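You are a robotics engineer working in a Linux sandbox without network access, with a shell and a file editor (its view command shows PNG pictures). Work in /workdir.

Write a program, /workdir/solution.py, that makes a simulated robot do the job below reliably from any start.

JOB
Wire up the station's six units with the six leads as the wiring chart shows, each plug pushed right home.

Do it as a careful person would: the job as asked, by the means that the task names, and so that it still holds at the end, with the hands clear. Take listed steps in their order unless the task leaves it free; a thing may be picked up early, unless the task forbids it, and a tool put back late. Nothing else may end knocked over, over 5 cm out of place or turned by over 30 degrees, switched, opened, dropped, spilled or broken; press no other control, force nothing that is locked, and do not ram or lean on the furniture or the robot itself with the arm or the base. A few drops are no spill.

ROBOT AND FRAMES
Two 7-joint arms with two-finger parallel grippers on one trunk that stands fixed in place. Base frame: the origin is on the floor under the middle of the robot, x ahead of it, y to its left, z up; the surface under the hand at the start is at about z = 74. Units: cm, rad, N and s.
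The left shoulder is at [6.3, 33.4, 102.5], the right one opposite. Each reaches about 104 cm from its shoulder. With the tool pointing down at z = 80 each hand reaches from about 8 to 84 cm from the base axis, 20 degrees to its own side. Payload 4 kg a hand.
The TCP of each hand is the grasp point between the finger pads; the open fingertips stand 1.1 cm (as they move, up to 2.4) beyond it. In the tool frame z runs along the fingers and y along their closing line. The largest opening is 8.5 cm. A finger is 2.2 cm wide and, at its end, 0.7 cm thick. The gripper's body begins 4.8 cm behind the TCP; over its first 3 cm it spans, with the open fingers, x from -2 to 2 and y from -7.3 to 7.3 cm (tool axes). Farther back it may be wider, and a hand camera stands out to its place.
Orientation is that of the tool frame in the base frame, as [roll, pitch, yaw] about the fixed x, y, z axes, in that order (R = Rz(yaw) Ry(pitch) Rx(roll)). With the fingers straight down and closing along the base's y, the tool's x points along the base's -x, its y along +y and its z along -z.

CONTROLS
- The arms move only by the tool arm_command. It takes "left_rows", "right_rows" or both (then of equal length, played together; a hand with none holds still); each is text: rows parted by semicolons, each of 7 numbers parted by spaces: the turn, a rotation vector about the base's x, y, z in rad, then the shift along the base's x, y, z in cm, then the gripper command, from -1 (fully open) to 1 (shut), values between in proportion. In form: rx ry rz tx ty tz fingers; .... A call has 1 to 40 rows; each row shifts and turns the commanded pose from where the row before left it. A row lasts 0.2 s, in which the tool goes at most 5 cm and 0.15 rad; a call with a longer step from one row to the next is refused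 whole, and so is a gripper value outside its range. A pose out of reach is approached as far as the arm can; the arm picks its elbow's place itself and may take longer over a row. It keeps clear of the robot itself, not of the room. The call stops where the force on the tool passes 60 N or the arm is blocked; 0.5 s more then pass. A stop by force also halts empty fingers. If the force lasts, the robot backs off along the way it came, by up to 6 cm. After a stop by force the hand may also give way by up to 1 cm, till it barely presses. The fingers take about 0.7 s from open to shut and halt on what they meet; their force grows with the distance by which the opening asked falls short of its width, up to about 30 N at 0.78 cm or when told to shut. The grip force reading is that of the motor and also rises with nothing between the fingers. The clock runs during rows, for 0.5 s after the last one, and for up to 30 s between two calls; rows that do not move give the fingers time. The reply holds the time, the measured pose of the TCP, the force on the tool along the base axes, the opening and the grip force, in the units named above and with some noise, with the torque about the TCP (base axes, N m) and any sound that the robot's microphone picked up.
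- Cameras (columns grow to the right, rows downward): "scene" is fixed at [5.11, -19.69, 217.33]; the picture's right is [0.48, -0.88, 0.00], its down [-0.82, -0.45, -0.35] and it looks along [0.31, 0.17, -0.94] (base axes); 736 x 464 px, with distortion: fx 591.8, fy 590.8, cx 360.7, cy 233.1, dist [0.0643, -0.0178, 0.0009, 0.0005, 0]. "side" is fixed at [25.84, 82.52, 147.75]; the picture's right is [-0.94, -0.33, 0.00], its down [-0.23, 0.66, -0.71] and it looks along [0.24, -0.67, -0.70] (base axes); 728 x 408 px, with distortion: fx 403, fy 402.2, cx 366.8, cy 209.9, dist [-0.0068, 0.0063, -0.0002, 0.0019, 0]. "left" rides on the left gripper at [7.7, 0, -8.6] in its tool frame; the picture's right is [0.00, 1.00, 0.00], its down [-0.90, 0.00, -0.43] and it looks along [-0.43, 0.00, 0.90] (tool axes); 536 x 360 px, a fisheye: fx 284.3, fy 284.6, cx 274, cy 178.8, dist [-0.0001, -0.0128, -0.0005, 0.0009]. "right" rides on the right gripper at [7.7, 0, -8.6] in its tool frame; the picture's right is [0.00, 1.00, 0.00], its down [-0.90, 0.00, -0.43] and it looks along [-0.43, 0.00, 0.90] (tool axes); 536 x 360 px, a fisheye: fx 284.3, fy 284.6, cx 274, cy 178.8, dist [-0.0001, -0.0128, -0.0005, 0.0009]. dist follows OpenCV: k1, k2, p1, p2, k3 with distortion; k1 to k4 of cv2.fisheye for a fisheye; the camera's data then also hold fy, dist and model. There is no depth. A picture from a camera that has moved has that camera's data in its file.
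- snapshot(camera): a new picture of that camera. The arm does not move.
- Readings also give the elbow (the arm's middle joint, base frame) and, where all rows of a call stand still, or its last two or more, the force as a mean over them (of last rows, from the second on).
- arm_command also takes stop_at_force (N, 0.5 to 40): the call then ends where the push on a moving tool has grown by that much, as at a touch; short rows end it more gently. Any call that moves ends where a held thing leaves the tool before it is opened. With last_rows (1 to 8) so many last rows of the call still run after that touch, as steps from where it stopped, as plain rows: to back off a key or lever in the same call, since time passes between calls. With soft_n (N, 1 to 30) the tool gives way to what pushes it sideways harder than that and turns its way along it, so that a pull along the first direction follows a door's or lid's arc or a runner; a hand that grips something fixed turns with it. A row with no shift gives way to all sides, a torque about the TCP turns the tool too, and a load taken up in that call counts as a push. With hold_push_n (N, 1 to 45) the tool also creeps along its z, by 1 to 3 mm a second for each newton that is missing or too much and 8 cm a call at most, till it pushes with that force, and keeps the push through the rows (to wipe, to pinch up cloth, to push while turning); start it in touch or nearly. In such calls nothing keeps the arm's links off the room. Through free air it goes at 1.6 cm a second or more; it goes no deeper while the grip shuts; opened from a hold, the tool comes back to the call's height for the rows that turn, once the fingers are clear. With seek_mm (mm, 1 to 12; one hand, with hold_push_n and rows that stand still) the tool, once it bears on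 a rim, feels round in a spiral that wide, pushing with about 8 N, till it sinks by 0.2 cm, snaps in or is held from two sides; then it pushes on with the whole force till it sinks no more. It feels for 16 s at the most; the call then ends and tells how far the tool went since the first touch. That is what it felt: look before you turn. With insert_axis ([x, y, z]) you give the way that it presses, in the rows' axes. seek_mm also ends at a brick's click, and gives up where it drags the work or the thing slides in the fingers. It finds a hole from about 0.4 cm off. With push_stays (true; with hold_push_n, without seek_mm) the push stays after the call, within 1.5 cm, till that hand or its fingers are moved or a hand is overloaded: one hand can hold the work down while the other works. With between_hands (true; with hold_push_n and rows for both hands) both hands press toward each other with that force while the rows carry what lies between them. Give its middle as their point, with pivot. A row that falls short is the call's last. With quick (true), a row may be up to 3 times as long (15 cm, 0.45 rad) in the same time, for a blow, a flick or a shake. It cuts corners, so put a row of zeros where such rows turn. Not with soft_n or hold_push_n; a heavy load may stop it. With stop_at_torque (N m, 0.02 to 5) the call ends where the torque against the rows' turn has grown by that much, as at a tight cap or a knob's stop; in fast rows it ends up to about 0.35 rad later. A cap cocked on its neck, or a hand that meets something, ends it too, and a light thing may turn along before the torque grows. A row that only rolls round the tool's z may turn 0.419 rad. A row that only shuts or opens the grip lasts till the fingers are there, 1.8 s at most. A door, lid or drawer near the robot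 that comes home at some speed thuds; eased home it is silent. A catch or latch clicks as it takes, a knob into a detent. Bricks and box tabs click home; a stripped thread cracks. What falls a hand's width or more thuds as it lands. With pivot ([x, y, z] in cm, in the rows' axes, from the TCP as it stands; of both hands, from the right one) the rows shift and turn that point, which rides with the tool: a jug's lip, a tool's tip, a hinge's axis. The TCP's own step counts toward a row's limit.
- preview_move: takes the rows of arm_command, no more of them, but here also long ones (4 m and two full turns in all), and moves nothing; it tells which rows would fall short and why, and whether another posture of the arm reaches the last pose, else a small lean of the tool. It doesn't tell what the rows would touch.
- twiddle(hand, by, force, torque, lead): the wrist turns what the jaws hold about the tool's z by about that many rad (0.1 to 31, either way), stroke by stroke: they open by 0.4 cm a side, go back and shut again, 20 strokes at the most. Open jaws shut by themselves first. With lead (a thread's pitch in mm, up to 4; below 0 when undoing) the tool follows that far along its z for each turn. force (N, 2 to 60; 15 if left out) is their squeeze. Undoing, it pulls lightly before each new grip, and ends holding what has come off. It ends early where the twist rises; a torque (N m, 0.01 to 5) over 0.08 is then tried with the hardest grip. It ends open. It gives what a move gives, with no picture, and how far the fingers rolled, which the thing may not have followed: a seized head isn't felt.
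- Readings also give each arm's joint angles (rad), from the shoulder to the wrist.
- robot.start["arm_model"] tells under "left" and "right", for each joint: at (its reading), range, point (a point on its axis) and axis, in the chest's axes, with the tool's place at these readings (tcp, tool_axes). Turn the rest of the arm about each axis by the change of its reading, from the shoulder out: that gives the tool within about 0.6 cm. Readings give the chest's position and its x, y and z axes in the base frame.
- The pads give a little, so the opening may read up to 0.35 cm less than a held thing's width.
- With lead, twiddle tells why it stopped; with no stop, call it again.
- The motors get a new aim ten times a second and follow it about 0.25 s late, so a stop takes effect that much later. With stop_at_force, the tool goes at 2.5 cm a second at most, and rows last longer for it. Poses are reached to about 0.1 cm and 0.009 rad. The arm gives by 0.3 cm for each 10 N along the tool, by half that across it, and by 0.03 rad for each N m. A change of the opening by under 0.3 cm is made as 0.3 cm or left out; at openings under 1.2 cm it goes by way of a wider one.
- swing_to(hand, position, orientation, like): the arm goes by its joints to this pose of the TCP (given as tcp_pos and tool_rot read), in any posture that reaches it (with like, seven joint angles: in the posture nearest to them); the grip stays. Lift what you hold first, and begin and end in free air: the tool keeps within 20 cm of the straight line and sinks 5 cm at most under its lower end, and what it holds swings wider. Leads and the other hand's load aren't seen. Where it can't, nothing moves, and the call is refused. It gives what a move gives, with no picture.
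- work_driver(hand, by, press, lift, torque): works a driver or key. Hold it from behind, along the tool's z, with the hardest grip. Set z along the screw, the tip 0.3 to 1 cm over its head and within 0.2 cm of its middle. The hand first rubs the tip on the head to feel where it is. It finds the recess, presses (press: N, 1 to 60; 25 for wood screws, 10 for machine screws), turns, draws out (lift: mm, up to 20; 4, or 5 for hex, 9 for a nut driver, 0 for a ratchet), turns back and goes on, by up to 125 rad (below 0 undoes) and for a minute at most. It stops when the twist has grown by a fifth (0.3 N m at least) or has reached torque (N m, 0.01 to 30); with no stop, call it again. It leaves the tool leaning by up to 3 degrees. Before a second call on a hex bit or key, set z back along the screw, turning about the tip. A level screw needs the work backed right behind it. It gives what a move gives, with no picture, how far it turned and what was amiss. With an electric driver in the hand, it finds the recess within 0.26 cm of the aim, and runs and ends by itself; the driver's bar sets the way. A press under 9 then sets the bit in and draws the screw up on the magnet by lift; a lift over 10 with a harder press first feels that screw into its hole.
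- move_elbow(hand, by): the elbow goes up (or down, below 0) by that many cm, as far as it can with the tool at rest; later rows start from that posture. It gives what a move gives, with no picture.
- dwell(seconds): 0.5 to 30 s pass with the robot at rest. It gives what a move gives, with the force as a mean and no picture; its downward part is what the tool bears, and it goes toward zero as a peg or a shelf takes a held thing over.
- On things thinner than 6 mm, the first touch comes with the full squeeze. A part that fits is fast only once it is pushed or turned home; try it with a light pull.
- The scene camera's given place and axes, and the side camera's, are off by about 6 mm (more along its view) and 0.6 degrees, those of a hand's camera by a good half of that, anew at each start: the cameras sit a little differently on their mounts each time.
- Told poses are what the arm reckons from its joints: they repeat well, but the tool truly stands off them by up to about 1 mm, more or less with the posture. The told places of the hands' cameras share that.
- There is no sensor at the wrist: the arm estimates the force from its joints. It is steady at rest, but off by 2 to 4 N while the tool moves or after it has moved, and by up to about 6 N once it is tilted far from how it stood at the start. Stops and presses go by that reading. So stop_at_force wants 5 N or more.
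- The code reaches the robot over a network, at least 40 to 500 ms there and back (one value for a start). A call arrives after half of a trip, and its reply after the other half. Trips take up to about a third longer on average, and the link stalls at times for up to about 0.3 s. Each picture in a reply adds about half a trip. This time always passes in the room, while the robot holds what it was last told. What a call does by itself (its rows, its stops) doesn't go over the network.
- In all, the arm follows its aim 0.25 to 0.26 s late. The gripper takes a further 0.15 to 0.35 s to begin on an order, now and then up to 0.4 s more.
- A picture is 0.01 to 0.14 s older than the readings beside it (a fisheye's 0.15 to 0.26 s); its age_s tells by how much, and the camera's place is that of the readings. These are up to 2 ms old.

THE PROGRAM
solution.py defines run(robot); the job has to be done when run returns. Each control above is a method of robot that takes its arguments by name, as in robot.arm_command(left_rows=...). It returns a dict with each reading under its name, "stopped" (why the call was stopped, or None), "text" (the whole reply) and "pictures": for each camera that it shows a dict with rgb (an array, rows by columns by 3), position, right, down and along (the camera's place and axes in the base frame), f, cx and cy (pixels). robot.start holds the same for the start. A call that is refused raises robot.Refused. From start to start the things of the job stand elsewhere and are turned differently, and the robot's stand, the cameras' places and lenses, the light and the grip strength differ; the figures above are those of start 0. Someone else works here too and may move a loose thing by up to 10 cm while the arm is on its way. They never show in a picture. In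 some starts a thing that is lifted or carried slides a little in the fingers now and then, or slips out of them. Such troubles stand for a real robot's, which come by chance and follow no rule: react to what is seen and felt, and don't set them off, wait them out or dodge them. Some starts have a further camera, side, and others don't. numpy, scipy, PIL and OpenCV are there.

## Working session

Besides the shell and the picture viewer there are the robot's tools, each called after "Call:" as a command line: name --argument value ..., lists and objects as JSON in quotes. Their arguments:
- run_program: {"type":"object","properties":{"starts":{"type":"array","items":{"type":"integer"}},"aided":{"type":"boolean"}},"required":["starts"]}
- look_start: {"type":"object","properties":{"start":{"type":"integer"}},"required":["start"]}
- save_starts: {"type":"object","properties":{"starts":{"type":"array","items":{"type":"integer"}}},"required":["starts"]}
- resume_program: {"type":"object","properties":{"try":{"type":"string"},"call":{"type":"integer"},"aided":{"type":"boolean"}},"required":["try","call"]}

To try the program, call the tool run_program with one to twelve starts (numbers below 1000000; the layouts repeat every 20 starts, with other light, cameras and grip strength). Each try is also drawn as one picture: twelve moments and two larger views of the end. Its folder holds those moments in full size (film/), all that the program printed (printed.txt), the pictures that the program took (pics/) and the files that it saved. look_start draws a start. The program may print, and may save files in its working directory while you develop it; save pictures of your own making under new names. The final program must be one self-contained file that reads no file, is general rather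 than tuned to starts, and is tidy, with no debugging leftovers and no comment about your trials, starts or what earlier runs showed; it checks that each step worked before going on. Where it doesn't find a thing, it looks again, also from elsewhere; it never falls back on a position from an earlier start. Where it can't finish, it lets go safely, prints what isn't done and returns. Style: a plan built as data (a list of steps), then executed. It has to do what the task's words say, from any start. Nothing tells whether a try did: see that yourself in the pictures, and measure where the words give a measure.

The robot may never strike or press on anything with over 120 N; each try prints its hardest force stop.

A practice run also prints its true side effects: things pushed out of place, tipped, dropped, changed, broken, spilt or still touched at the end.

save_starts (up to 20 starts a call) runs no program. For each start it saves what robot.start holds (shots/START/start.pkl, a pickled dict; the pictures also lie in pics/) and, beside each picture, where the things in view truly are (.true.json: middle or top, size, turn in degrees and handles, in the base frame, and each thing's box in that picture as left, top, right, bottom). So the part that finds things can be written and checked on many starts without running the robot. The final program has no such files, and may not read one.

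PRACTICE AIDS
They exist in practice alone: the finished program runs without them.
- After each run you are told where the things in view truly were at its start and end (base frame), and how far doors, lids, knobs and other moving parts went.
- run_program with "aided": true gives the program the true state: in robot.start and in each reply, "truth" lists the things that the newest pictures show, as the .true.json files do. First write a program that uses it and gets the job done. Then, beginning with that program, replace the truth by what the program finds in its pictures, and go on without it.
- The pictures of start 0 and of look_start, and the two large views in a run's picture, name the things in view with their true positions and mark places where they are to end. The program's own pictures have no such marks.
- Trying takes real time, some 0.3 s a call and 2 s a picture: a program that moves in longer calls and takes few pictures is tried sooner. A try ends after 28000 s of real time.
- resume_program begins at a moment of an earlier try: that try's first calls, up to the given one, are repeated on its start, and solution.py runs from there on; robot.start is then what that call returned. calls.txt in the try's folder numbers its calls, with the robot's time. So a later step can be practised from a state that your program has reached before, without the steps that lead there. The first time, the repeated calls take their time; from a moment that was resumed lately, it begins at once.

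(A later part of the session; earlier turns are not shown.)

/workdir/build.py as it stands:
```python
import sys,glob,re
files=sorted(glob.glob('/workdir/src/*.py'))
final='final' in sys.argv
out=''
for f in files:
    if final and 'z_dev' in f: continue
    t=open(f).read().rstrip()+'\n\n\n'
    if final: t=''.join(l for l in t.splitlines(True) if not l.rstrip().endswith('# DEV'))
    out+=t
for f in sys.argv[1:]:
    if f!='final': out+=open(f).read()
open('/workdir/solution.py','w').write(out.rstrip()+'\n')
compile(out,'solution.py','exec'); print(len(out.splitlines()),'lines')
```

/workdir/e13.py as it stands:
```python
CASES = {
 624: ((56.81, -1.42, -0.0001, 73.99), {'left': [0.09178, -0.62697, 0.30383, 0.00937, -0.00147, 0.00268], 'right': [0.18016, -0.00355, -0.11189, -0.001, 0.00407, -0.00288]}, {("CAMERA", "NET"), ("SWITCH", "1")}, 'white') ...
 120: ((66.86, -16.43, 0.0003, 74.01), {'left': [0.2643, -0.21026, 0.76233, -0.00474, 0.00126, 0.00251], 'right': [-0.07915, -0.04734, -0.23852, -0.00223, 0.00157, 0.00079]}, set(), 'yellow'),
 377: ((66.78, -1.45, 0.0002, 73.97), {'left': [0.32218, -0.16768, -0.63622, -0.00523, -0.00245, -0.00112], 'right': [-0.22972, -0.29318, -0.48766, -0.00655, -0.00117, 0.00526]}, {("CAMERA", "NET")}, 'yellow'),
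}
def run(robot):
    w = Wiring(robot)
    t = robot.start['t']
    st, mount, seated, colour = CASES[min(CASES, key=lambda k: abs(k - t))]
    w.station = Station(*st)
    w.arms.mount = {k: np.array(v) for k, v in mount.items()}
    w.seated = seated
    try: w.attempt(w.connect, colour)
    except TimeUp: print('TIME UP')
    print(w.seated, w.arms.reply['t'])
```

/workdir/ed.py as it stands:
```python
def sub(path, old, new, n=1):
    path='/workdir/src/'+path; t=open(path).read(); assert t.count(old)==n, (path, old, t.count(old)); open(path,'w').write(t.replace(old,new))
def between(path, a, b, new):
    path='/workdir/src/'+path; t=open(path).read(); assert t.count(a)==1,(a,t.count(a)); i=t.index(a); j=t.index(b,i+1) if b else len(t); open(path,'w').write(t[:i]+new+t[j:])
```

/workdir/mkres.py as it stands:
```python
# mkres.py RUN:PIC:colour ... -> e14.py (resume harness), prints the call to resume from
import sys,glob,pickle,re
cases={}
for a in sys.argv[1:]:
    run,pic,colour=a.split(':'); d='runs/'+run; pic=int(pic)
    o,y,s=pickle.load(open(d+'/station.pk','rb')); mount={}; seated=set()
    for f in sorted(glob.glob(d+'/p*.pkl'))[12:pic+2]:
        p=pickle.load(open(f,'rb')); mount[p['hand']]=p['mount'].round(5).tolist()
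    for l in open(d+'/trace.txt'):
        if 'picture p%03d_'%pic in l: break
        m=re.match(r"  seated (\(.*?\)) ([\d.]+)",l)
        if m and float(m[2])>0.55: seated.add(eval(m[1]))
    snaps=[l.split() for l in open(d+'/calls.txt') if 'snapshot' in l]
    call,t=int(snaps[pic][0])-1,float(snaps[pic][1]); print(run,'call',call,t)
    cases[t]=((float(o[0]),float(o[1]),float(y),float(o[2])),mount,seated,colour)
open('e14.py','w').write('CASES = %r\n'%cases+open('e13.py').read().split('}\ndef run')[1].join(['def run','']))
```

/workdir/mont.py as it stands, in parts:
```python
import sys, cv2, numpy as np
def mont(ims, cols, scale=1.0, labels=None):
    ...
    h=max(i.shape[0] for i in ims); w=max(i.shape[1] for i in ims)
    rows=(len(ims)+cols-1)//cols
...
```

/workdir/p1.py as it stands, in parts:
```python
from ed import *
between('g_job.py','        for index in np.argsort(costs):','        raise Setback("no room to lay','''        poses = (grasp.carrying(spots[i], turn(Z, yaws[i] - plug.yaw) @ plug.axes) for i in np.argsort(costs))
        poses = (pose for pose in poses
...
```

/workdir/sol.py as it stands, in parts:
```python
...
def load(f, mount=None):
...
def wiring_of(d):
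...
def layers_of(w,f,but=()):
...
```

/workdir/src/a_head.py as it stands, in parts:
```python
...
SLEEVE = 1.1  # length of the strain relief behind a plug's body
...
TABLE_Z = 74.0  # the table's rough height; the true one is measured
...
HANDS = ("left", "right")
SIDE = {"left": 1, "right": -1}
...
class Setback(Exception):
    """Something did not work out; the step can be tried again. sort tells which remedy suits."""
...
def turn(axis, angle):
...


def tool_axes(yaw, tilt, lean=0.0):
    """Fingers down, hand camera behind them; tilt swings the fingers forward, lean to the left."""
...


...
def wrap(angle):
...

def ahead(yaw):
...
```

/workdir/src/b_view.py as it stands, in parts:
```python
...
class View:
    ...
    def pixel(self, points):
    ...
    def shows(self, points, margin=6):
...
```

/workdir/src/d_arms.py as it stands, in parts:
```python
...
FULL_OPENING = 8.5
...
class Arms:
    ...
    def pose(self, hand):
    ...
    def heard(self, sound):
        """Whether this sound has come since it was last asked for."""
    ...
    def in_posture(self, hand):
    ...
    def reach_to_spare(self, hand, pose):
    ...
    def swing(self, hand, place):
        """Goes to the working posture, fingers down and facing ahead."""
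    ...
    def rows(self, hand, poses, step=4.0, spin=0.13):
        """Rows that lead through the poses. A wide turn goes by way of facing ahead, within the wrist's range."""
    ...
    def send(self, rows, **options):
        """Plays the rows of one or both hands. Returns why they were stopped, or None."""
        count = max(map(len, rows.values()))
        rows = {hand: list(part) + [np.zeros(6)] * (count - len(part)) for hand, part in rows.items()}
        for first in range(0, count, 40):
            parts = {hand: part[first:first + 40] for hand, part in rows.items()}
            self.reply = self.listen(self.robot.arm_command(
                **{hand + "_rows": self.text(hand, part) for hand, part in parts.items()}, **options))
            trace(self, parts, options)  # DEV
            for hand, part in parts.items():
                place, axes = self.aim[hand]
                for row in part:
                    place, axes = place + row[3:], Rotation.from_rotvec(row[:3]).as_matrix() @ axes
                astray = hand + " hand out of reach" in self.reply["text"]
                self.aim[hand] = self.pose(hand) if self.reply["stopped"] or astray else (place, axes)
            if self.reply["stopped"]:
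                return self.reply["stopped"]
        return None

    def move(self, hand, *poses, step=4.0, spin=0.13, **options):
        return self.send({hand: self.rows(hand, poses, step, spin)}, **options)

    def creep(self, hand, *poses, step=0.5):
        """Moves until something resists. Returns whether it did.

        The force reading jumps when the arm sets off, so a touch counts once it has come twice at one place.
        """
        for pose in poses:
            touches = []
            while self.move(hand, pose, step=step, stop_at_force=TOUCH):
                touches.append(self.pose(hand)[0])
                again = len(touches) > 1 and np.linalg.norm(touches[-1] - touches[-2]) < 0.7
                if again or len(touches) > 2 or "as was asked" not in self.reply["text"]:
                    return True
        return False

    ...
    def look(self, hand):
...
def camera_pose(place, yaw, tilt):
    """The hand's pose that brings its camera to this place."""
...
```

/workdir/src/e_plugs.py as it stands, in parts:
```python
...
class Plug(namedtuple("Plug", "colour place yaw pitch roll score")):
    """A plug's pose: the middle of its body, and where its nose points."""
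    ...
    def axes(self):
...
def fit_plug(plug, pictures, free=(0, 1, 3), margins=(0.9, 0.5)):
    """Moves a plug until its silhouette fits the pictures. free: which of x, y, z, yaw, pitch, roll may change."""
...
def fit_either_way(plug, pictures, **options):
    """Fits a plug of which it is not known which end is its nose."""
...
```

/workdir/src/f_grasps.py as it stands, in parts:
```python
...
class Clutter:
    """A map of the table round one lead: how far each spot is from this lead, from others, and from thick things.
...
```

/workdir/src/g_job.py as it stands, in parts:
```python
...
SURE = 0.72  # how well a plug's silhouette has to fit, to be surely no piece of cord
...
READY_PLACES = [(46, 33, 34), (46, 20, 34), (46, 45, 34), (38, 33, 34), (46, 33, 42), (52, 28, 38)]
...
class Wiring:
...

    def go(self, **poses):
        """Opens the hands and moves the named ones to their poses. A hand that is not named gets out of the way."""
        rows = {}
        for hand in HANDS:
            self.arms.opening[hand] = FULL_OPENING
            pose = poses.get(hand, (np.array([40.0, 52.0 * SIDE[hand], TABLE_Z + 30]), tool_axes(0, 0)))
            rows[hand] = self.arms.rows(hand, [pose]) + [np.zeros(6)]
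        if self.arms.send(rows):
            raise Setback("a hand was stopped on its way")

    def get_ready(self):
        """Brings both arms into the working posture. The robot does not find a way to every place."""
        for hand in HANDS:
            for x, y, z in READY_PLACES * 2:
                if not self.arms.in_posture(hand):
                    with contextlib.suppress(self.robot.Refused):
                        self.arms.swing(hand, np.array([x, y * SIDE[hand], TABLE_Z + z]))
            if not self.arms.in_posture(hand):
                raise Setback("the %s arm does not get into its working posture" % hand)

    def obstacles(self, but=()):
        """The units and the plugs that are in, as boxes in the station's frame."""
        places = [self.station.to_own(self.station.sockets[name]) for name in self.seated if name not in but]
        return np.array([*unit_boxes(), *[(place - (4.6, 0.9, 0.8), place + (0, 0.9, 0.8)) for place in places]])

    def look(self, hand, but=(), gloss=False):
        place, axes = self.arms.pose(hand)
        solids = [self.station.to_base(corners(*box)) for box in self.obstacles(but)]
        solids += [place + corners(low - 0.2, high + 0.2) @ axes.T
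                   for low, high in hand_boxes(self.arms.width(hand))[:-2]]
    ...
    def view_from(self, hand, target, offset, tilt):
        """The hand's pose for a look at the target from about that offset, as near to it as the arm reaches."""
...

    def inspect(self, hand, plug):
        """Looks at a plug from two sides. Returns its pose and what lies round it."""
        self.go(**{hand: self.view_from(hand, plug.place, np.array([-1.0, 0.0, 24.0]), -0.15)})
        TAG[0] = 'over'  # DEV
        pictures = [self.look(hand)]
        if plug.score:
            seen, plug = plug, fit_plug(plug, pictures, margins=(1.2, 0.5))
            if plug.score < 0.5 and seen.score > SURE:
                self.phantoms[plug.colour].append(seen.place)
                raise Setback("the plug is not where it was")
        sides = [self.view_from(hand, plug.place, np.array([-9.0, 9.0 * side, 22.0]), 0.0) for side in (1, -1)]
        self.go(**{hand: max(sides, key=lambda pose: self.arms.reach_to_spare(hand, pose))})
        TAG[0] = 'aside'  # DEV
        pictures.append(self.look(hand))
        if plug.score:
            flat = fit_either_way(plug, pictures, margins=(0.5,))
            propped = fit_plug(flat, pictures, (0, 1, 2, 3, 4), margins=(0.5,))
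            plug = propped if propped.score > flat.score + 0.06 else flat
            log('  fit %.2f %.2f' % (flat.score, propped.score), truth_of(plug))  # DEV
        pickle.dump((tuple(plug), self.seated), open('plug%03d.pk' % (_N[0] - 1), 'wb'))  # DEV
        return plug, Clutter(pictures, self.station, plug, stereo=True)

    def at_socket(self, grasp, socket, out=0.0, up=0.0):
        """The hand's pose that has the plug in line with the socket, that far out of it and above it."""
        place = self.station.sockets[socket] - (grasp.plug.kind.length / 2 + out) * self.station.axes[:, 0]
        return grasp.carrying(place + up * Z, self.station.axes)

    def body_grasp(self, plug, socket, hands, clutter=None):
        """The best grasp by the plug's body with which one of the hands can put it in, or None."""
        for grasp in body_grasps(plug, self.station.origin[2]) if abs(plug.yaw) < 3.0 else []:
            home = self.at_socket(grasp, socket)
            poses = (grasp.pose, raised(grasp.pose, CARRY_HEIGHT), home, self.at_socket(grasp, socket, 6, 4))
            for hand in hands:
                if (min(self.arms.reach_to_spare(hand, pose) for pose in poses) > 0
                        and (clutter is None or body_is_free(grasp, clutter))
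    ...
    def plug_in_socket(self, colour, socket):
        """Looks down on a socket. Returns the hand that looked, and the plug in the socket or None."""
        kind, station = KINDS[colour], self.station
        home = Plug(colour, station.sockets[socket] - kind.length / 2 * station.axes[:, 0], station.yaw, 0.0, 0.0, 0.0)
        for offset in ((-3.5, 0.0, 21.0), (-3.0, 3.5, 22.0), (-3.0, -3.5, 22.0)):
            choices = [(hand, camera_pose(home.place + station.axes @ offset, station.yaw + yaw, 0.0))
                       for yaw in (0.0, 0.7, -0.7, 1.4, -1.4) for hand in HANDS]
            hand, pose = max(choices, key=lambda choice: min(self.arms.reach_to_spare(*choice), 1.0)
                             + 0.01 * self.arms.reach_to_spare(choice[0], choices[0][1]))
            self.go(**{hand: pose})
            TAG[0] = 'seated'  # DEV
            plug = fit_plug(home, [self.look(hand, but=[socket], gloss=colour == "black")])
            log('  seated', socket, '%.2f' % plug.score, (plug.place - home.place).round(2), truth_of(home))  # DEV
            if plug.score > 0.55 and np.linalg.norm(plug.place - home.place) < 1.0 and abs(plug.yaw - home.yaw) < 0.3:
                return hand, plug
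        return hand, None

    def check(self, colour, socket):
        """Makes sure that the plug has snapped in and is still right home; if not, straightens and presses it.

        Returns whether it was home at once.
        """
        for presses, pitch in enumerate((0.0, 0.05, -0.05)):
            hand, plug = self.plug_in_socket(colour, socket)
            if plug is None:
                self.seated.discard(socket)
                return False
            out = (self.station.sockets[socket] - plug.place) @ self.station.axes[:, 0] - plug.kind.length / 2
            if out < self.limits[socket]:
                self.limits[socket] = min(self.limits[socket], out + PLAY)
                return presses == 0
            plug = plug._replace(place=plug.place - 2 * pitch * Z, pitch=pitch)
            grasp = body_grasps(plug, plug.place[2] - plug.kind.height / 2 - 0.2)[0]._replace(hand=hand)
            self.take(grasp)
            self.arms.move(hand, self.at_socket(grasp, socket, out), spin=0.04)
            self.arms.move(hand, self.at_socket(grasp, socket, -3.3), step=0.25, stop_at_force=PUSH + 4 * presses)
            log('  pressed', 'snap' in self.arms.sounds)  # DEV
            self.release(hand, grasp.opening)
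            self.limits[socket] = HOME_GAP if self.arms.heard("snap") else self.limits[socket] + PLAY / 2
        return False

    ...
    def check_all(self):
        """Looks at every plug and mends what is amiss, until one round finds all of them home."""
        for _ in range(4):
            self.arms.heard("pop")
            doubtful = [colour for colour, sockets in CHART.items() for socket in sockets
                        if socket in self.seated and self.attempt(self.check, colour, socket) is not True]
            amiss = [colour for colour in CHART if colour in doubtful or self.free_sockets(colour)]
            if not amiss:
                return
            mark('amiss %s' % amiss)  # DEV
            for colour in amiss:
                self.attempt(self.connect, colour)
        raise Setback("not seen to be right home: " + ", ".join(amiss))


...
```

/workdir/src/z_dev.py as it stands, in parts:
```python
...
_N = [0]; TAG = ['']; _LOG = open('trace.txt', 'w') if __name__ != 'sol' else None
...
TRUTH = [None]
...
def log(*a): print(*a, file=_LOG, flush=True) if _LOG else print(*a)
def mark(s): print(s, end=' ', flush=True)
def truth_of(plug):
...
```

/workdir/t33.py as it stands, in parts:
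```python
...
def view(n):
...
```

Call:
resume_program --try "026_start87" --call 338 --aided true

```text
start 87: the program ran to its end; ended at 519 s after 8 calls; force stops 0; side effects: none; picture: runs/042_start87/film.png
truly, at the start (base frame, cm): yellow lead middle [50.5, 32.3, 74.4]; yellow plug middle [57.6, 46.7, 74.7], turned -20.0 degrees; yellow plug middle [46.6, 16.1, 74.7], turned 160.0 degrees; white lead middle [33.5, 21.6, 74.3]; white plug middle [36.5, 36.8, 74.7], turned 10.0 degrees; white plug middle [24.9, 8.5, 74.7], turned 146.0 degrees; red lead middle [33.9, 10.9, 74.4]; red plug middle [28.8, 26.0, 74.6], turned 17.0 degrees; red plug middle [39.5, -4.2, 74.6], turned -163.0 degrees; green lead middle [43.3, -18.9, 74.2]; green plug middle [47.2, -3.5, 74.5], turned -15.0 degrees; green plug middle [39.2, -34.4, 74.5], turned 165.0 degrees; orange lead middle [43.8, -31.2, 74.2]; orange plug middle [47.7, -15.7, 74.6], turned -14.0 degrees; orange plug middle [39.9, -46.7, 74.6], turned 166.0 degrees; black lead middle [27.9, -17.7, 74.2]
truly, at the end (base frame, cm): yellow lead middle [42.2, 33.4, 76.1]; yellow plug middle [50.5, 36.5, 78.0], turned -90.0 degrees; yellow plug middle [50.5, 26.5, 78.0], turned -90.0 degrees; white lead middle [41.5, 31.8, 75.8]; white plug middle [31.3, 43.6, 74.7], turned 56.0 degrees; white plug middle [42.7, 17.3, 75.1], turned 156.0 degrees; red lead middle [29.8, 10.4, 74.2]; red plug middle [28.2, 26.0, 74.6], turned 6.0 degrees; red plug middle [31.5, -5.5, 74.6], turned -179.0 degrees; green lead middle [43.3, -18.9, 74.2]; green plug middle [47.2, -3.5, 74.5], turned -15.0 degrees; green plug middle [39.2, -34.4, 74.5], turned 165.0 degrees; orange lead middle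 [43.8, -31.2, 74.2]; orange plug middle [47.7, -15.7, 74.6], turned -14.0 degrees; orange plug middle [39.9, -46.7, 74.6], turned 166.0 degrees; black lead middle [27.9, -17.7, 74.2]
skip 2.69 14 23.5; skip 2.69 20 18.6; err [-0.37 -0.03 -0.4 ] yaw -0.03 pitch 0.00 tilt 73 size [1.5, 1.4, 5.1]
```

Call:
resume_program --try "027_start100" --call 308 --aided true

```text
start 100: the program ran to its end; ended at 480 s after 8 calls; force stops 0; side effects: none; picture: runs/043_start100/film.png
truly, at the start (base frame, cm): yellow lead middle [51.6, 29.4, 74.5]; yellow plug middle [55.3, 45.3, 74.7], turned -8.0 degrees; yellow plug middle [50.6, 13.1, 74.7], turned 172.0 degrees; white lead middle [48.4, 14.3, 74.3]; white plug middle [47.9, 30.5, 74.8], turned 6.0 degrees; white plug middle [51.9, -1.7, 74.7], turned -173.0 degrees; red lead middle [44.7, 35.8, 74.2]; red plug middle [38.6, 50.4, 74.6], turned 23.0 degrees; red plug middle [51.2, 21.1, 74.6], turned -157.0 degrees; green lead middle [46.8, -26.3, 74.2]; green plug middle [44.0, -10.6, 74.5], turned 10.0 degrees; green plug middle [49.5, -42.0, 74.5], turned -170.0 degrees; orange lead middle [40.0, -19.8, 74.2]; orange plug middle [38.4, -4.0, 74.6], turned 6.0 degrees; orange plug middle [41.6, -35.7, 74.6], turned -174.0 degrees; black lead middle [39.3, -17.7, 74.3]
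truly, at the end (base frame, cm): yellow lead middle [46.9, 32.2, 76.7]; yellow plug middle [55.5, 36.5, 78.0], turned -90.0 degrees; yellow plug middle [55.5, 26.5, 78.0], turned -90.0 degrees; white lead middle [47.0, 14.8, 76.3]; white plug middle [55.5, 18.5, 78.0], turned -90.0 degrees; white plug middle [55.5, 9.3, 78.0], turned -90.0 degrees; red lead middle [40.4, 29.9, 75.0]; red plug middle [39.7, 45.8, 74.6], turned -177.0 degrees; red plug middle [39.5, 13.8, 74.6], turned -15.0 degrees; green lead middle [48.7, -10.8, 77.2]; green plug middle [55.2, 0.7, 78.0], turned -89.0 degrees; green plug middle [55.3, -22.5, 78.0], turned -90.0 degrees; orange lead middle [40.0, -19.8, 74.2]; orange plug middle [38.4, -4.0, 74.6], turned 6.0 degrees; orange plug middle [41.6, -35.7, 74.6], turned -174.0 degrees; black lead middle [39.3, -17.7, 74.3]
skip -3.05 14 19.5; skip -3.05 20 22.6; err [ 0.02 -0.12 -0.  ] yaw -0.01 pitch 0.00 tilt 90 size [1.2, 1.2, 5.0]
```

Call:
resume_program --try "025_start60" --call 450 --aided true

```text
start 60: the program ran to its end; ended at 766 s after 8 calls; force stops 0; side effects: none; picture: runs/044_start60/film.png
truly, at the start (base frame, cm): yellow lead middle [51.6, 29.4, 74.5]; yellow plug middle [55.4, 45.3, 74.7], turned -8.0 degrees; yellow plug middle [50.6, 13.1, 74.7], turned 172.0 degrees; white lead middle [48.4, 14.3, 74.3]; white plug middle [47.9, 30.5, 74.8], turned 6.0 degrees; white plug middle [51.9, -1.7, 74.7], turned -173.0 degrees; red lead middle [44.7, 35.8, 74.2]; red plug middle [38.6, 50.4, 74.6], turned 23.0 degrees; red plug middle [51.2, 21.0, 74.6], turned -157.0 degrees; green lead middle [46.8, -26.3, 74.2]; green plug middle [44.0, -10.6, 74.5], turned 10.0 degrees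; green plug middle [49.4, -42.1, 74.5], turned -170.0 degrees; orange lead middle [40.0, -19.9, 74.2]; orange plug middle [38.4, -4.0, 74.6], turned 6.0 degrees; orange plug middle [41.6, -35.8, 74.6], turned -174.0 degrees; black lead middle [39.3, -17.7, 74.3]
truly, at the end (base frame, cm): yellow lead middle [46.8, 32.2, 77.0]; yellow plug middle [55.5, 36.5, 78.0], turned -90.0 degrees; yellow plug middle [55.5, 26.5, 78.0], turned -90.0 degrees; white lead middle [47.3, 14.6, 75.8]; white plug middle [55.5, 18.5, 78.0], turned -90.0 degrees; white plug middle [55.5, 9.3, 78.0], turned -90.0 degrees; red lead middle [45.1, 17.1, 74.5]; red plug middle [43.4, 32.5, 74.6], turned 13.0 degrees; red plug middle [41.8, 2.0, 74.9], turned 160.0 degrees; green lead middle [48.8, -10.8, 77.1]; green plug middle [55.2, 0.7, 78.0], turned -89.0 degrees; green plug middle [55.2, -22.5, 78.0], turned -90.0 degrees; orange lead middle [47.1, -21.3, 76.8]; orange plug middle [55.3, -13.3, 78.0], turned -90.0 degrees; orange plug middle [55.3, -26.5, 78.0], turned -90.0 degrees; black lead middle [46.7, -36.1, 76.5]
skip 2.73 14 16.4; skip 2.73 20 11.1; err [-0.01 -0.16 -0.03] yaw -0.03 pitch -0.22 tilt 78 size [1.2, 1.2, 5.0]
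```

```bash
cd /workdir; cat > t38.py <<'E'
exec(open('sol.py').read())
def resting(plug,pitch,table):
    k=plug.kind
    return plug._replace(place=np.array([*plug.place[:2],table+k.height/2*math.cos(pitch)+k.length/2*abs(math.sin(pitch))]),pitch=pitch,roll=0.)
ims=[]
for d in sorted(glob.glob('runs/03[789]_*')+glob.glob('runs/04[0-4]_*')):
    w=wiring_of(d); p,w.seated=pickle.load(open(d+'/plug001.pk','rb')); p=Plug(*p)
    fs=sorted(glob.glob(d+'/p0*.pkl')); L=[layers_of(w,f) for f in fs]
    TRUTH[0]=L[0].view.p['truth']
    t=min((t for t in TRUTH[0] if t['name']==p.colour+' plug'),key=lambda t:np.linalg.norm(p.place-t['centre']))
    tp=math.radians(t['tilt']-90); k=p.kind
    tip=np.array(t['centre'])+(k.length+k.nose[0]+SLEEVE)/2*(turn(Z,math.radians(t['yaw']+90))@turn(Y,-tp))[:,0]
    print(d[5:],p.colour,'true pitch %.2f'%tp,[f.split('_')[-1][:-4] for f in fs])
    for use in ([0,1],[0,1,2],[0,2],[0,1,3],[0,3]):
        if max(use)>=len(L): continue
        pics=[L[i] for i in use]; out=[]
        for a in (-0.3,0,0.3):
            f=fit_plug(resting(p,a,w.station.origin[2]),pics,(0,1,2,3,4),margins=(0.7,0.5))
            e=(f.place+(k.length/2+k.nose[0])*f.axes[:,0]-tip)@turn(Z,f.yaw)
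            out.append('p %5.2f s %.2f e %5.2f %5.2f'%(f.pitch,f.score,e[0],e[2]))
        fl=fit_plug(resting(p,0,w.station.origin[2]),pics,margins=(0.7,0.5))
        print('   %-10s'%use,'flat %.2f |'%fl.score,' | '.join(out))
    for l in L[2:3]:
        c=l.view.pixel(p.place).astype(int); R=40
        ims.append(np.pad(l.view.p['rgb'],((R,R),(R,R),(0,0)))[c[1]:c[1]+2*R,c[0]:c[0]+2*R][::-1,::-1,::-1].copy())
cv2.imwrite('v.png',mont(ims,4,3.5,['']*len(ims)))
E
python3 t38.py
```

```text
037_start231 white true pitch 0.30 ['over', 'aside', 'side14', 'side20']
   [0, 1]     flat 0.69 | p -0.13 s 0.70 e  0.13 -1.06 | p  0.37 s 0.75 e -0.10  0.30 | p  0.39 s 0.75 e -0.07  0.40
   [0, 1, 2]  flat 0.66 | p  0.32 s 0.69 e -0.12  0.11 | p  0.33 s 0.69 e -0.13  0.14 | p  0.35 s 0.69 e -0.15  0.21
   [0, 2]     flat 0.64 | p  0.22 s 0.70 e -0.07 -0.16 | p  0.26 s 0.70 e -0.09 -0.04 | p  0.30 s 0.69 e -0.10  0.09
   [0, 1, 3]  flat 0.62 | p -0.19 s 0.63 e -0.06 -0.57 | p  0.53 s 0.72 e -0.30  1.03 | p  0.55 s 0.72 e -0.30  1.12
   [0, 3]     flat 0.60 | p -0.18 s 0.72 e -0.05 -0.27 | p  0.65 s 0.80 e -0.50  1.67 | p  0.66 s 0.80 e -0.47  1.72
038_start231 white true pitch 0.00 ['over', 'aside', 'side14', 'side20']
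   [0, 1]     flat 0.80 | p -0.37 s 0.80 e -0.26 -0.75 | p -0.01 s 0.81 e -0.12  0.12 | p  0.43 s 0.78 e -0.30  1.41
   [0, 1, 2]  flat 0.69 | p -0.11 s 0.68 e -0.10 -0.18 | p  0.00 s 0.69 e -0.08  0.15 | p  0.22 s 0.68 e -0.11  0.88
   [0, 2]     flat 0.69 | p -0.09 s 0.69 e -0.05 -0.16 | p  0.03 s 0.69 e -0.02  0.21 | p  0.13 s 0.69 e -0.01  0.62
   [0, 1, 3]  flat 0.58 | p -0.22 s 0.69 e -0.09  0.30 | p  0.42 s 0.76 e -0.16  1.84 | p  0.43 s 0.76 e -0.17  1.88
   [0, 3]     flat 0.58 | p -0.15 s 0.76 e -0.09  0.74 | p  0.40 s 0.79 e -0.15  1.93 | p  0.42 s 0.79 e -0.16  2.00
039_start247 white true pitch 0.28 ['over', 'aside', 'side14']
   [0, 1]     flat 0.75 | p -0.15 s 0.77 e  0.07 -1.08 | p  0.21 s 0.78 e  0.02 -0.12 | p  0.34 s 0.77 e -0.03  0.28
   [0, 1, 2]  flat 0.64 | p  0.21 s 0.71 e -0.01 -0.09 | p  0.22 s 0.71 e -0.02 -0.05 | p  0.24 s 0.71 e -0.03 -0.01
   [0, 2]     flat 0.61 | p  0.24 s 0.72 e -0.02  0.03 | p  0.25 s 0.71 e -0.03  0.05 | p  0.29 s 0.71 e -0.05  0.18
040_start247 green true pitch 0.00 ['over', 'aside', 'side14', 'side20']
   [0, 1]     flat 0.81 | p  0.27 s 0.84 e -0.23  0.81 | p  0.37 s 0.86 e -0.31  1.01 | p  0.40 s 0.87 e -0.33  1.08
   [0, 1, 2]  flat 0.81 | p  0.02 s 0.81 e -0.08  0.19 | p  0.04 s 0.81 e -0.08  0.24 | p  0.10 s 0.82 e -0.09  0.40
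   [0, 2]     flat 0.84 | p -0.00 s 0.84 e -0.06  0.09 | p  0.01 s 0.84 e -0.06  0.12 | p  0.05 s 0.84 e -0.04  0.23
   [0, 1, 3]  flat 0.78 | p  0.14 s 0.82 e -0.11  0.70 | p  0.15 s 0.82 e -0.12  0.73 | p  0.20 s 0.83 e -0.14  0.86
   [0, 3]     flat 0.79 | p  0.06 s 0.88 e -0.06  0.50 | p  0.06 s 0.88 e -0.05  0.50 | p  0.08 s 0.88 e -0.06  0.54
041_start247 yellow true pitch 0.00 ['over', 'aside', 'side14', 'side20']
   [0, 1]     flat 0.83 | p -0.11 s 0.84 e -0.16 -0.43 | p  0.09 s 0.84 e -0.10  0.15 | p  0.14 s 0.84 e -0.13  0.30
   [0, 1, 2]  flat 0.83 | p  0.01 s 0.83 e -0.10  0.07 | p  0.02 s 0.83 e -0.09  0.09 | p  0.05 s 0.83 e -0.09  0.20
   [0, 2]     flat 0.85 | p -0.01 s 0.85 e -0.11  0.03 | p  0.00 s 0.85 e -0.11  0.06 | p  0.02 s 0.86 e -0.10  0.13
   [0, 1, 3]  flat 0.80 | p  0.02 s 0.81 e -0.10  0.14 | p  0.02 s 0.81 e -0.09  0.15 | p  0.05 s 0.81 e -0.09  0.23
   [0, 3]     flat 0.80 | p -0.00 s 0.81 e -0.11  0.11 | p  0.01 s 0.81 e -0.11  0.13 | p  0.02 s 0.81 e -0.10  0.18
042_start87 white true pitch -0.30 ['over', 'aside', 'side14', 'side20']
   [0, 1]     flat 0.81 | p -0.44 s 0.86 e -0.37 -0.16 | p -0.05 s 0.85 e -0.21  0.79 | p  0.36 s 0.88 e -0.29  1.99
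   [0, 1, 2]  flat 0.70 | p -0.32 s 0.84 e -0.32 -0.04 | p -0.31 s 0.84 e -0.32 -0.02 | p -0.30 s 0.84 e -0.31  0.01
   [0, 2]     flat 0.69 | p -0.32 s 0.84 e -0.28 -0.05 | p -0.31 s 0.84 e -0.28 -0.03 | p -0.29 s 0.84 e -0.26  0.04
   [0, 1, 3]  flat 0.64 | p -0.31 s 0.86 e -0.32  0.04 | p -0.31 s 0.86 e -0.32  0.05 | p -0.29 s 0.86 e -0.30  0.09
   [0, 3]     flat 0.64 | p -0.30 s 0.87 e -0.29  0.08 | p -0.29 s 0.87 e -0.29  0.10 | p -0.28 s 0.87 e -0.28  0.14
043_start100 orange true pitch 0.00 ['over', 'aside', 'side14', 'side20']
   [0, 1]     flat 0.85 | p  0.01 s 0.85 e -0.12  0.17 | p  0.04 s 0.85 e -0.11  0.24 | p  0.11 s 0.86 e -0.14  0.45
   [0, 1, 2]  flat 0.85 | p  0.01 s 0.85 e -0.09  0.15 | p  0.02 s 0.85 e -0.09  0.18 | p  0.04 s 0.85 e -0.08  0.22
   [0, 2]     flat 0.87 | p  0.01 s 0.88 e -0.07  0.12 | p  0.01 s 0.88 e -0.07  0.14 | p  0.03 s 0.88 e -0.06  0.19
   [0, 1, 3]  flat 0.83 | p  0.02 s 0.85 e -0.07  0.17 | p  0.02 s 0.85 e -0.07  0.18 | p  0.05 s 0.85 e -0.06  0.28
   [0, 3]     flat 0.82 | p  0.01 s 0.87 e -0.04  0.16 | p  0.02 s 0.87 e -0.04  0.17 | p  0.03 s 0.87 e -0.03  0.21
044_start60 red true pitch -0.21 ['over', 'aside', 'side14', 'side20']
   [0, 1]     flat 0.76 | p -0.24 s 0.89 e -0.17 -0.07 | p -0.22 s 0.89 e -0.16 -0.02 | p -0.21 s 0.89 e -0.15  0.02
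   [0, 1, 2]  flat 0.74 | p -0.23 s 0.89 e -0.17 -0.03 | p -0.22 s 0.89 e -0.16 -0.00 | p -0.21 s 0.89 e -0.16  0.03
   [0, 2]     flat 0.72 | p -0.21 s 0.89 e -0.17  0.02 | p -0.20 s 0.89 e -0.16  0.05 | p -0.19 s 0.89 e -0.16  0.09
   [0, 1, 3]  flat 0.64 | p -0.21 s 0.89 e -0.17  0.05 | p -0.21 s 0.88 e -0.17  0.07 | p -0.20 s 0.88 e -0.16  0.09
   [0, 3]     flat 0.58 | p -0.20 s 0.89 e -0.17  0.10 | p -0.19 s 0.89 e -0.17  0.12 | p -0.19 s 0.89 e -0.16  0.14
```

View /workdir/v.png

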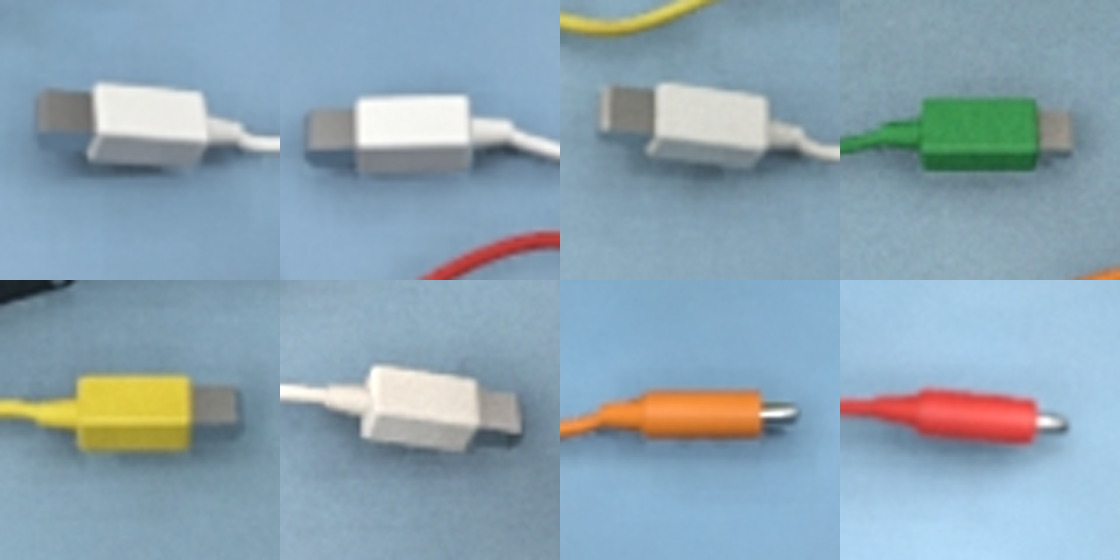

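```bash
cd /workdir && grep -h "out of reach" runs/025_start52/trace.txt runs/027_start72/trace.txt runs/032_start152/trace.txt | sed 's/ T \[[^]]*\]//' | cut -c1-400; cp -r src old/src_036; cat > /tmp/e.py <<'E'
from ed import *
between('d_arms.py','            for hand, part in parts.items():\n                place, axes = self.aim[hand]','    def move(self','''            cut_short = self.reply["stopped"] or "out of reach" in self.reply["text"]
            for hand, part in parts.items():
                place, axes = self.aim[hand]
                for row in part:
                    place, axes = place + row[3:], Rotation.from_rotvec(row[:3]).as_matrix() @ axes
                self.aim[hand] = self.pose(hand) if cut_short else (place, axes)
            if cut_short:
                break
        return self.reply["stopped"]

''')
between('g_job.py','    def go(self','    def obstacles','''    def go(self, **poses):
        """Opens the hands and moves the named ones to their poses. A hand that is not named gets out of the way.

        A call ends for both hands where one of them falls short; they then go on one by one.
        """
        arms = self.arms
        for hand in HANDS:
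            arms.opening[hand] = FULL_OPENING
            poses.setdefault(hand, (np.array([40.0, 52.0 * SIDE[hand], TABLE_Z + 30]), tool_axes(0, 0)))
        stopped = arms.send({hand: arms.rows(hand, [poses[hand]]) + [np.zeros(6)] for hand in HANDS})
        for hand in HANDS:
            if not stopped and np.linalg.norm(arms.pose(hand)[0] - poses[hand][0]) > 2:
                log('  SHORT', hand)  # DEV
                self.get_ready([hand])
                stopped = arms.move(hand, poses[hand])
        if stopped:
            raise Setback("a hand was stopped on its way")

    def get_ready(self, hands=HANDS):
        """Brings the arms into the working posture. The robot does not find a way to every place."""
        for hand in hands:
            for x, y, z in READY_PLACES * 2:
                if not self.arms.in_posture(hand):
                    with contextlib.suppress(self.robot.Refused):
                        self.arms.swing(hand, np.array([x, y * SIDE[hand], TABLE_Z + z]))
            if not self.arms.in_posture(hand):
                raise Setback("the %s arm does not get into its working posture" % hand)

''')
between('g_job.py','    def inspect(self','    def at_socket','''    def inspect(self, hand, plug):
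        """Looks at a plug from above and from aside. Returns its pose and what lies round it."""
        self.go(**{hand: self.view_from(hand, plug.place, np.array([-1.0, 0.0, 24.0]), -0.15)})
        TAG[0] = 'over'  # DEV
        pictures = [self.look(hand)]
        if plug.score:
            seen, plug = plug, fit_plug(plug, pictures, margins=(1.2, 0.5))
            if plug.score < 0.5 and seen.score > SURE:
                self.phantoms[plug.colour].append(seen.place)
                raise Setback("the plug is not where it was")
        sides = [self.view_from(hand, plug.place, np.array([-9.0, 9.0 * side, 22.0]), 0.0) for side in (1, -1)]
        self.go(**{hand: max(sides, key=lambda pose: self.arms.reach_to_spare(hand, pose))})
        TAG[0] = 'aside'  # DEV
        pictures.append(self.look(hand))
        number = _N[0] - 1  # DEV
        if plug.score:
            plug = self.find_slope(hand, fit_either_way(plug, pictures, margins=(0.5,)), pictures)
        pickle.dump((tuple(plug), self.seated), open('plug%03d.pk' % number, 'wb'))  # DEV
        return plug, Clutter(pictures, self.station, plug, stereo=True)

    def find_slope(self, hand, flat, pictures):
        """Looks square at a plug's flank, to see whether a cord props it up. Returns its pose."""
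        yaws = [yaw for yaw in wrap(flat.yaw + np.array([1, -1]) * math.pi / 2) if abs(yaw) < 1.9]
        poses = [camera_pose(flat.place - distance * ahead(yaw) + height * Z, yaw, 0.0)
                 for distance, height in ((14, 21), (14, 25), (11, 21), (11, 27), (8, 22)) for yaw in yaws]
        self.go(**{hand: max(poses, key=lambda pose: min(self.arms.reach_to_spare(hand, pose), 2.0))})
        TAG[0] = 'flank'  # DEV
        propped = fit_plug(flat, pictures + [self.look(hand)], (0, 1, 2, 3, 4), margins=(0.7, 0.5))
        log('  fit %.2f %.2f p %.2f z %.2f' % (flat.score, propped.score, propped.pitch, propped.place[2] - flat.place[2]), flat.colour, truth_of(propped))  # DEV
        if abs(propped.pitch) < 0.12 and propped.place[2] < flat.place[2] + 0.3 or propped.score < 0.55:
            return flat
        return propped._replace(score=max(flat.score, propped.score))

''')
sub('g_job.py','''            plug = fit_plug(home, [self.look(hand, but=[socket], gloss=colour == "black")])
''','''            picture = self.look(hand, but=[socket], gloss=colour == "black")
            if not picture.view.shows(home.place):
                raise Setback("the socket is not in sight")
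            plug = fit_plug(home, [picture])
''')
sub('g_job.py',"        Returns whether it was home at once.\n","        Returns whether it is home in the end.\n")
sub('g_job.py',"                return presses == 0\n","                return True\n")
sub('g_job.py',"            if not amiss:\n","            if not amiss and not self.arms.heard(\"pop\"):\n")
sub('g_job.py',"            log('  pressed', 'snap' in self.arms.sounds)  # DEV","            log('  pressed', 'snap' in self.arms.sounds); mark(colour[0] + '!p')  # DEV")
E
PYTHONPATH=. python3 /tmp/e.py && python3 build.py
```

```text
t=186.3 right n=2 d=[0.0, 0.0, 0.0, 0.0, 0.0, 7.05] o=2.50  -> [64.54, 11.47, 87.63] [-3.14, 0.073, -3.13] F [-0.7, 0.7, -1.2] w 2.48 gf 0.1 J [0.7, 1.4, -0.7, 0.0, -2.4, -1.7, -0.7] ['right hand out of reach, approached as far as the arm can: row 2 (row 2: joint 4 at its end (1 is at the shoulder); short by 2.4 cm and 0.0 rad)']
t=159.2 right n=2 d=[0.0, 0.0, 0.0, 0.0, 0.0, 6.94] o=2.50  -> [64.54, 11.45, 87.67] [-3.142, 0.072, -3.131] F [0.9, -0.2, 0.8] w 2.48 gf 0.1 J [0.7, 1.4, -0.7, 0.0, -2.4, -1.7, -0.7] ['right hand out of reach, approached as far as the arm can: row 2 (row 2: joint 4 at its end (1 is at the shoulder); short by 2.4 cm and 0.0 rad)']
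t=158.0 right n=2 d=[0.0, 0.0, 0.0, 0.0, 0.0, 6.95] o=2.50  -> [64.45, 11.45, 86.45] [-3.138, 0.061, -3.131] F [-0.6, 0.5, 0.8] w 2.50 gf 0.0 J [0.7, 1.4, -0.7, 0.0, -2.4, -1.7, -0.7] ['right hand out of reach, approached as far as the arm can: row 2 (row 2: joint 4 at its end (1 is at the shoulder); short by 3.5 cm and 0.0 rad)']
1620 lines
```

```bash
cd /workdir && awk '$2>595 && $2<612' runs/036_start231/calls.txt | cut -c1-100; python3 mkres.py 036_start231:91:white 036_start231:49:white 036_start247:64:white && python3 build.py e14.py
```

```text
319 595.2 s arm_command
320 596.5 s arm_command
321 597.9 s arm_command
322 599.4 s arm_command
323 600.7 s arm_command
324 607.1 s swing_to
325 609.6 s arm_command
326 609.8 s snapshot
327 610.1 s snapshot
036_start231 call 325 609.8
036_start231 call 158 298.4
036_start247 call 262 488.6
1631 lines
```

Call:
resume_program --try "036_start231" --call 322 --aided true

```text
start 231: the program ran to its end; ended at 786 s after 93 calls; force stops 0; side effects: none; picture: runs/045_start231/film.png
truly, at the start (base frame, cm): yellow lead middle [63.2, 9.2, 74.3]; yellow plug middle [63.5, 25.5, 74.7], turned -1.0 degrees; yellow plug middle [62.9, -7.0, 74.7], turned 179.0 degrees; white lead middle [61.3, -2.4, 74.3]; white plug middle [66.7, 12.9, 74.7], turned -18.0 degrees; white plug middle [56.7, -18.0, 74.7], turned 162.0 degrees; red lead middle [47.3, 10.2, 74.2]; red plug middle [49.3, 25.9, 74.6], turned -7.0 degrees; red plug middle [45.5, -5.8, 74.6], turned 173.0 degrees; green lead middle [64.8, -31.0, 74.2]; green plug middle [65.0, -15.1, 74.5], turned -1.0 degrees; green plug middle [64.4, -47.0, 74.5], turned 179.0 degrees; orange lead middle [52.3, -40.9, 74.2]; orange plug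 middle [57.4, -25.8, 74.6], turned -19.0 degrees; orange plug middle [47.3, -56.1, 74.6], turned 162.0 degrees; black lead middle [53.3, -34.9, 74.4]
truly, at the end (base frame, cm): yellow lead middle [61.9, 17.8, 76.5]; yellow plug middle [70.5, 21.5, 78.0], turned -90.0 degrees; yellow plug middle [70.5, 11.5, 78.0], turned -90.0 degrees; white lead middle [60.5, -5.3, 76.5]; white plug middle [70.5, 3.5, 78.0], turned -90.0 degrees; white plug middle [58.9, -20.3, 74.7], turned -169.0 degrees; red lead middle [47.3, 10.2, 74.2]; red plug middle [49.3, 25.9, 74.6], turned -7.0 degrees; red plug middle [45.5, -5.8, 74.6], turned 173.0 degrees; green lead middle [64.8, -31.0, 74.2]; green plug middle [65.0, -15.1, 74.5], turned -1.0 degrees; green plug middle [64.4, -47.0, 74.5], turned 179.0 degrees; orange lead middle [52.3, -40.9, 74.2]; orange plug middle [57.4, -25.8, 74.6], turned -19.0 degrees; orange plug middle [47.3, -56.1, 74.6], turned 162.0 degrees; black lead middle [53.3, -34.9, 74.4]
!(he plug does not go in) Setback with the white lead: the plug does not go in.
w~ w+ {('CAMERA', 'NET'), ('INTERFACE', 'NET'), ('SWITCH', '3'), ('SWITCH', '1')} 785.4
```

Call:
resume_program --try "036_start231" --call 158 --aided true

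```text
start 231: the program ran to its end; ended at 388 s after 55 calls; force stops 0; side effects: none; picture: runs/046_start231/film.png
truly, at the start (base frame, cm): yellow lead middle [63.2, 9.2, 74.3]; yellow plug middle [63.5, 25.5, 74.7], turned -1.0 degrees; yellow plug middle [62.9, -7.0, 74.7], turned 179.0 degrees; white lead middle [61.3, -2.4, 74.3]; white plug middle [66.7, 12.9, 74.7], turned -18.0 degrees; white plug middle [56.7, -18.0, 74.7], turned 162.0 degrees; red lead middle [47.3, 10.2, 74.2]; red plug middle [49.3, 25.9, 74.6], turned -7.0 degrees; red plug middle [45.5, -5.8, 74.6], turned 173.0 degrees; green lead middle [64.8, -31.0, 74.2]; green plug middle [65.0, -15.1, 74.5], turned -1.0 degrees; green plug middle [64.4, -47.0, 74.5], turned 179.0 degrees; orange lead middle [52.3, -40.9, 74.2]; orange plug middle [57.4, -25.8, 74.6], turned -19.0 degrees; orange plug middle [47.3, -56.1, 74.6], turned 162.0 degrees; black lead middle [53.3, -34.9, 74.4]
truly, at the end (base frame, cm): yellow lead middle [61.9, 17.8, 76.5]; yellow plug middle [70.5, 21.5, 78.0], turned -90.0 degrees; yellow plug middle [70.6, 11.5, 78.0], turned -90.0 degrees; white lead middle [62.1, -0.3, 78.6]; white plug middle [70.5, 3.5, 78.0], turned -90.0 degrees; white plug middle [70.6, -5.7, 78.0], turned -90.0 degrees; red lead middle [47.3, 10.2, 74.2]; red plug middle [49.3, 25.9, 74.6], turned -7.0 degrees; red plug middle [45.5, -5.8, 74.6], turned 173.0 degrees; green lead middle [64.8, -31.0, 74.2]; green plug middle [65.0, -15.1, 74.5], turned -1.0 degrees; green plug middle [64.4, -47.0, 74.5], turned 179.0 degrees; orange lead middle [52.3, -40.9, 74.2]; orange plug middle [57.4, -25.8, 74.6], turned -19.0 degrees; orange plug middle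 [47.3, -56.1, 74.6], turned 162.0 degrees; black lead middle [53.3, -34.9, 74.4]
w+ w+ {('CAMERA', 'NET'), ('SWITCH', '3'), ('INTERFACE', 'NET'), ('SWITCH', '1')} 388.0
```

Call:
resume_program --try "036_start247" --call 262 --aided true

```text
start 247: the program ran to its end; ended at 541 s after 27 calls; force stops 0; side effects: none; picture: runs/047_start247/film.png
truly, at the start (base frame, cm): yellow lead middle [50.5, 32.3, 74.4]; yellow plug middle [57.6, 46.7, 74.7], turned -20.0 degrees; yellow plug middle [46.6, 16.1, 74.7], turned 160.0 degrees; white lead middle [33.5, 21.6, 74.3]; white plug middle [36.5, 36.8, 74.7], turned 10.0 degrees; white plug middle [24.9, 8.5, 74.7], turned 146.0 degrees; red lead middle [33.9, 10.9, 74.4]; red plug middle [28.8, 26.0, 74.6], turned 17.0 degrees; red plug middle [39.5, -4.2, 74.6], turned -163.0 degrees; green lead middle [43.3, -18.9, 74.2]; green plug middle [47.2, -3.5, 74.5], turned -15.0 degrees; green plug middle [39.2, -34.4, 74.5], turned 165.0 degrees; orange lead middle [43.8, -31.2, 74.2]; orange plug middle [47.7, -15.7, 74.6], turned -14.0 degrees; orange plug middle [39.9, -46.7, 74.6], turned 166.0 degrees; black lead middle [27.9, -17.7, 74.2]
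truly, at the end (base frame, cm): yellow lead middle [42.1, 33.4, 76.4]; yellow plug middle [50.5, 36.5, 78.0], turned -90.0 degrees; yellow plug middle [50.5, 26.5, 78.0], turned -90.0 degrees; white lead middle [42.1, 14.7, 76.1]; white plug middle [50.5, 18.5, 78.0], turned -90.0 degrees; white plug middle [50.5, 9.3, 78.0], turned -90.0 degrees; red lead middle [40.4, 10.0, 74.4]; red plug middle [32.4, 22.4, 74.6], turned 61.0 degrees; red plug middle [40.5, -5.5, 74.6], turned 169.0 degrees; green lead middle [43.3, -18.9, 74.2]; green plug middle [47.2, -3.5, 74.5], turned -15.0 degrees; green plug middle [39.2, -34.4, 74.5], turned 165.0 degrees; orange lead middle [43.8, -31.2, 74.2]; orange plug middle [47.7, -15.7, 74.6], turned -14.0 degrees; orange plug middle [39.9, -46.7, 74.6], turned 166.0 degrees; black lead middle [27.9, -17.7, 74.2]
w+ {('INTERFACE', 'NET'), ('SWITCH', '3'), ('CAMERA', 'NET'), ('SWITCH', '1')} 540.2
```

```bash
cd /workdir && grep -v "^t=" runs/045_start231/trace.txt | grep -v picture | cut -c1-200; head -8 runs/045_start231/trace.txt | sed 's/ T \[[^]]*\]//' | cut -c1-260; python3 - <<'E'
import pickle,glob
for f in sorted(glob.glob('runs/045_start231/p00[01]_*.pkl')):
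    print([(t['name'],t['centre']) for t in pickle.load(open(f,'rb'))['truth'] if t['name']=='white plug'])
E
grep -h "  fit\|  seek\|  push" runs/04[67]_*/trace.txt
```

```text
## white [([-16.6, 29.1], 1.95, 0.87)]
  fit 0.60 0.73 p 0.73 z 0.97 white err [-0.23  0.12  0.03] yaw 0.43 pitch 0.73 tilt 113 size [1.5, 1.4, 5.1]
  body left ('SWITCH', '3') cost 1.61 lean -0.1 open 2.9
  down [ 0.01  0.07 -0.07]
  width 1.56
  seek False [0.89 0.1  0.37]
  push False [0.9  0.09 0.37]
  seek False [0.83 0.51 0.94]
  push False [0.87 0.54 1.03]
  spot [-14.4  30.    3.2] yaw 2.07 span 21.7 swerve 0.0 refused 0
  SETBACK Setback('the plug does not go in') 
## white [([-13.0, 32.7], 1.55, 0.81)]
  fit 0.74 0.71 p -0.01 z 0.10 white err [-0.1   0.02  0.06] yaw -0.01 pitch -0.01 tilt 90 size [1.5, 1.4, 5.1]
  sleeve 0 2.4000000000000004
  cord left cost 1.36 open 1.9 [-12.4  27.9   2.4] yaw 2.27
  down [ 0.03 -0.04  0.03]
  width 0.28
  spot [-14.9  26.    2.4] yaw 2.40 span 20.5 swerve 0.0 refused 0
## white [([-16.4, 30.8], 1.74, 0.82)]
  fit 0.71 0.69 p -0.02 z 0.16 white err [-0.09  0.03  0.13] yaw 0.00 pitch -0.02 tilt 90 size [1.5, 1.4, 5.1]
  body left ('SWITCH', '3') cost 0.00 lean 0.0 open 2.9
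  down [-0.  0.  0.]
  width 1.52
  seek True [ 0.25 -0.    0.  ]
  seated ('SWITCH', '3') 0.94 [0.08 0.04 0.  ] err [-0.17 -0.03 -0.03] yaw 0.00 pitch 0.00 tilt 89 size [1.5, 1.4, 5.1]
t=613.5 left n=17 d=[-0.68, -0.69, -1.79, 1.74, -10.58, 21.02] o=8.50  -> [56.94, 7.42, 100.95] [-3.138, -0.052, -3.136] F [0.7, -0.4, -1.6] w 8.52 gf 0.0 J [0.1, 0.8, -0.9, 0.9, -2.6, -1.6, -0.8] []
t=613.5 right n=17 d=[-0.0, 0.08, 0.0, 15.9, 12.77, -3.67] o=8.50  -> [57.0, -40.55, 101.01] [-3.138, -0.043, -3.141] F [-1.3, 0.0, -0.8] w 8.48 gf 0.1 J [-0.6, 0.7, -1.0, 1.2, -2.6, -1.5, -0.3] []
   picture p000_left_survey.pkl
   picture p001_right_survey.pkl
## white [([-16.6, 29.1], 1.95, 0.87)]
t=616.6 left n=7 d=[-0.0, 0.1, 0.0, 3.44, 5.13, -11.97] o=8.50  -> [60.33, 12.58, 88.95] [-3.136, -0.15, -3.141] F [-0.6, 0.6, -3.2] w 8.52 gf 0.1 J [0.0, 1.0, -0.8, 1.0, -2.5, -1.5, -0.7] []
t=616.6 right n=7 d=[0.0, -0.05, -0.0, -17.01, -11.43, 3.0] o=8.50  -> [39.9, -51.97, 104.05] [-3.141, 0.002, 3.14] F [0.2, 0.3, -0.3] w 8.48 gf 0.1 J [-1.3, 0.4, -1.2, 1.6, -2.7, -1.4, 0.1] []
   picture p002_left_over.pkl
[('white plug', [55.0, 12.6, 75.6]), ('white plug', [55.6, -18.7, 74.7])]
[('white plug', [55.0, 12.6, 75.6]), ('white plug', [55.6, -18.7, 74.7])]
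  fit 0.70 0.68 p 0.28 z 0.38 white err [-0.12  0.08 -0.05] yaw 0.01 pitch 0.28 tilt 107 size [1.5, 1.4, 5.1]
  seek True [0.25 0.01 0.06]
  fit 0.74 0.71 p 0.02 z 0.04 white err [-0.07  0.05  0.01] yaw 0.00 pitch 0.02 tilt 90 size [1.5, 1.4, 5.1]
  seek True [ 0.34  0.14 -0.02]
  fit 0.75 0.72 p 0.23 z 0.57 white err [-0.06  0.06  0.05] yaw 0.03 pitch 0.23 tilt 106 size [1.5, 1.4, 5.1]
  seek True [0.27 0.04 0.01]
```

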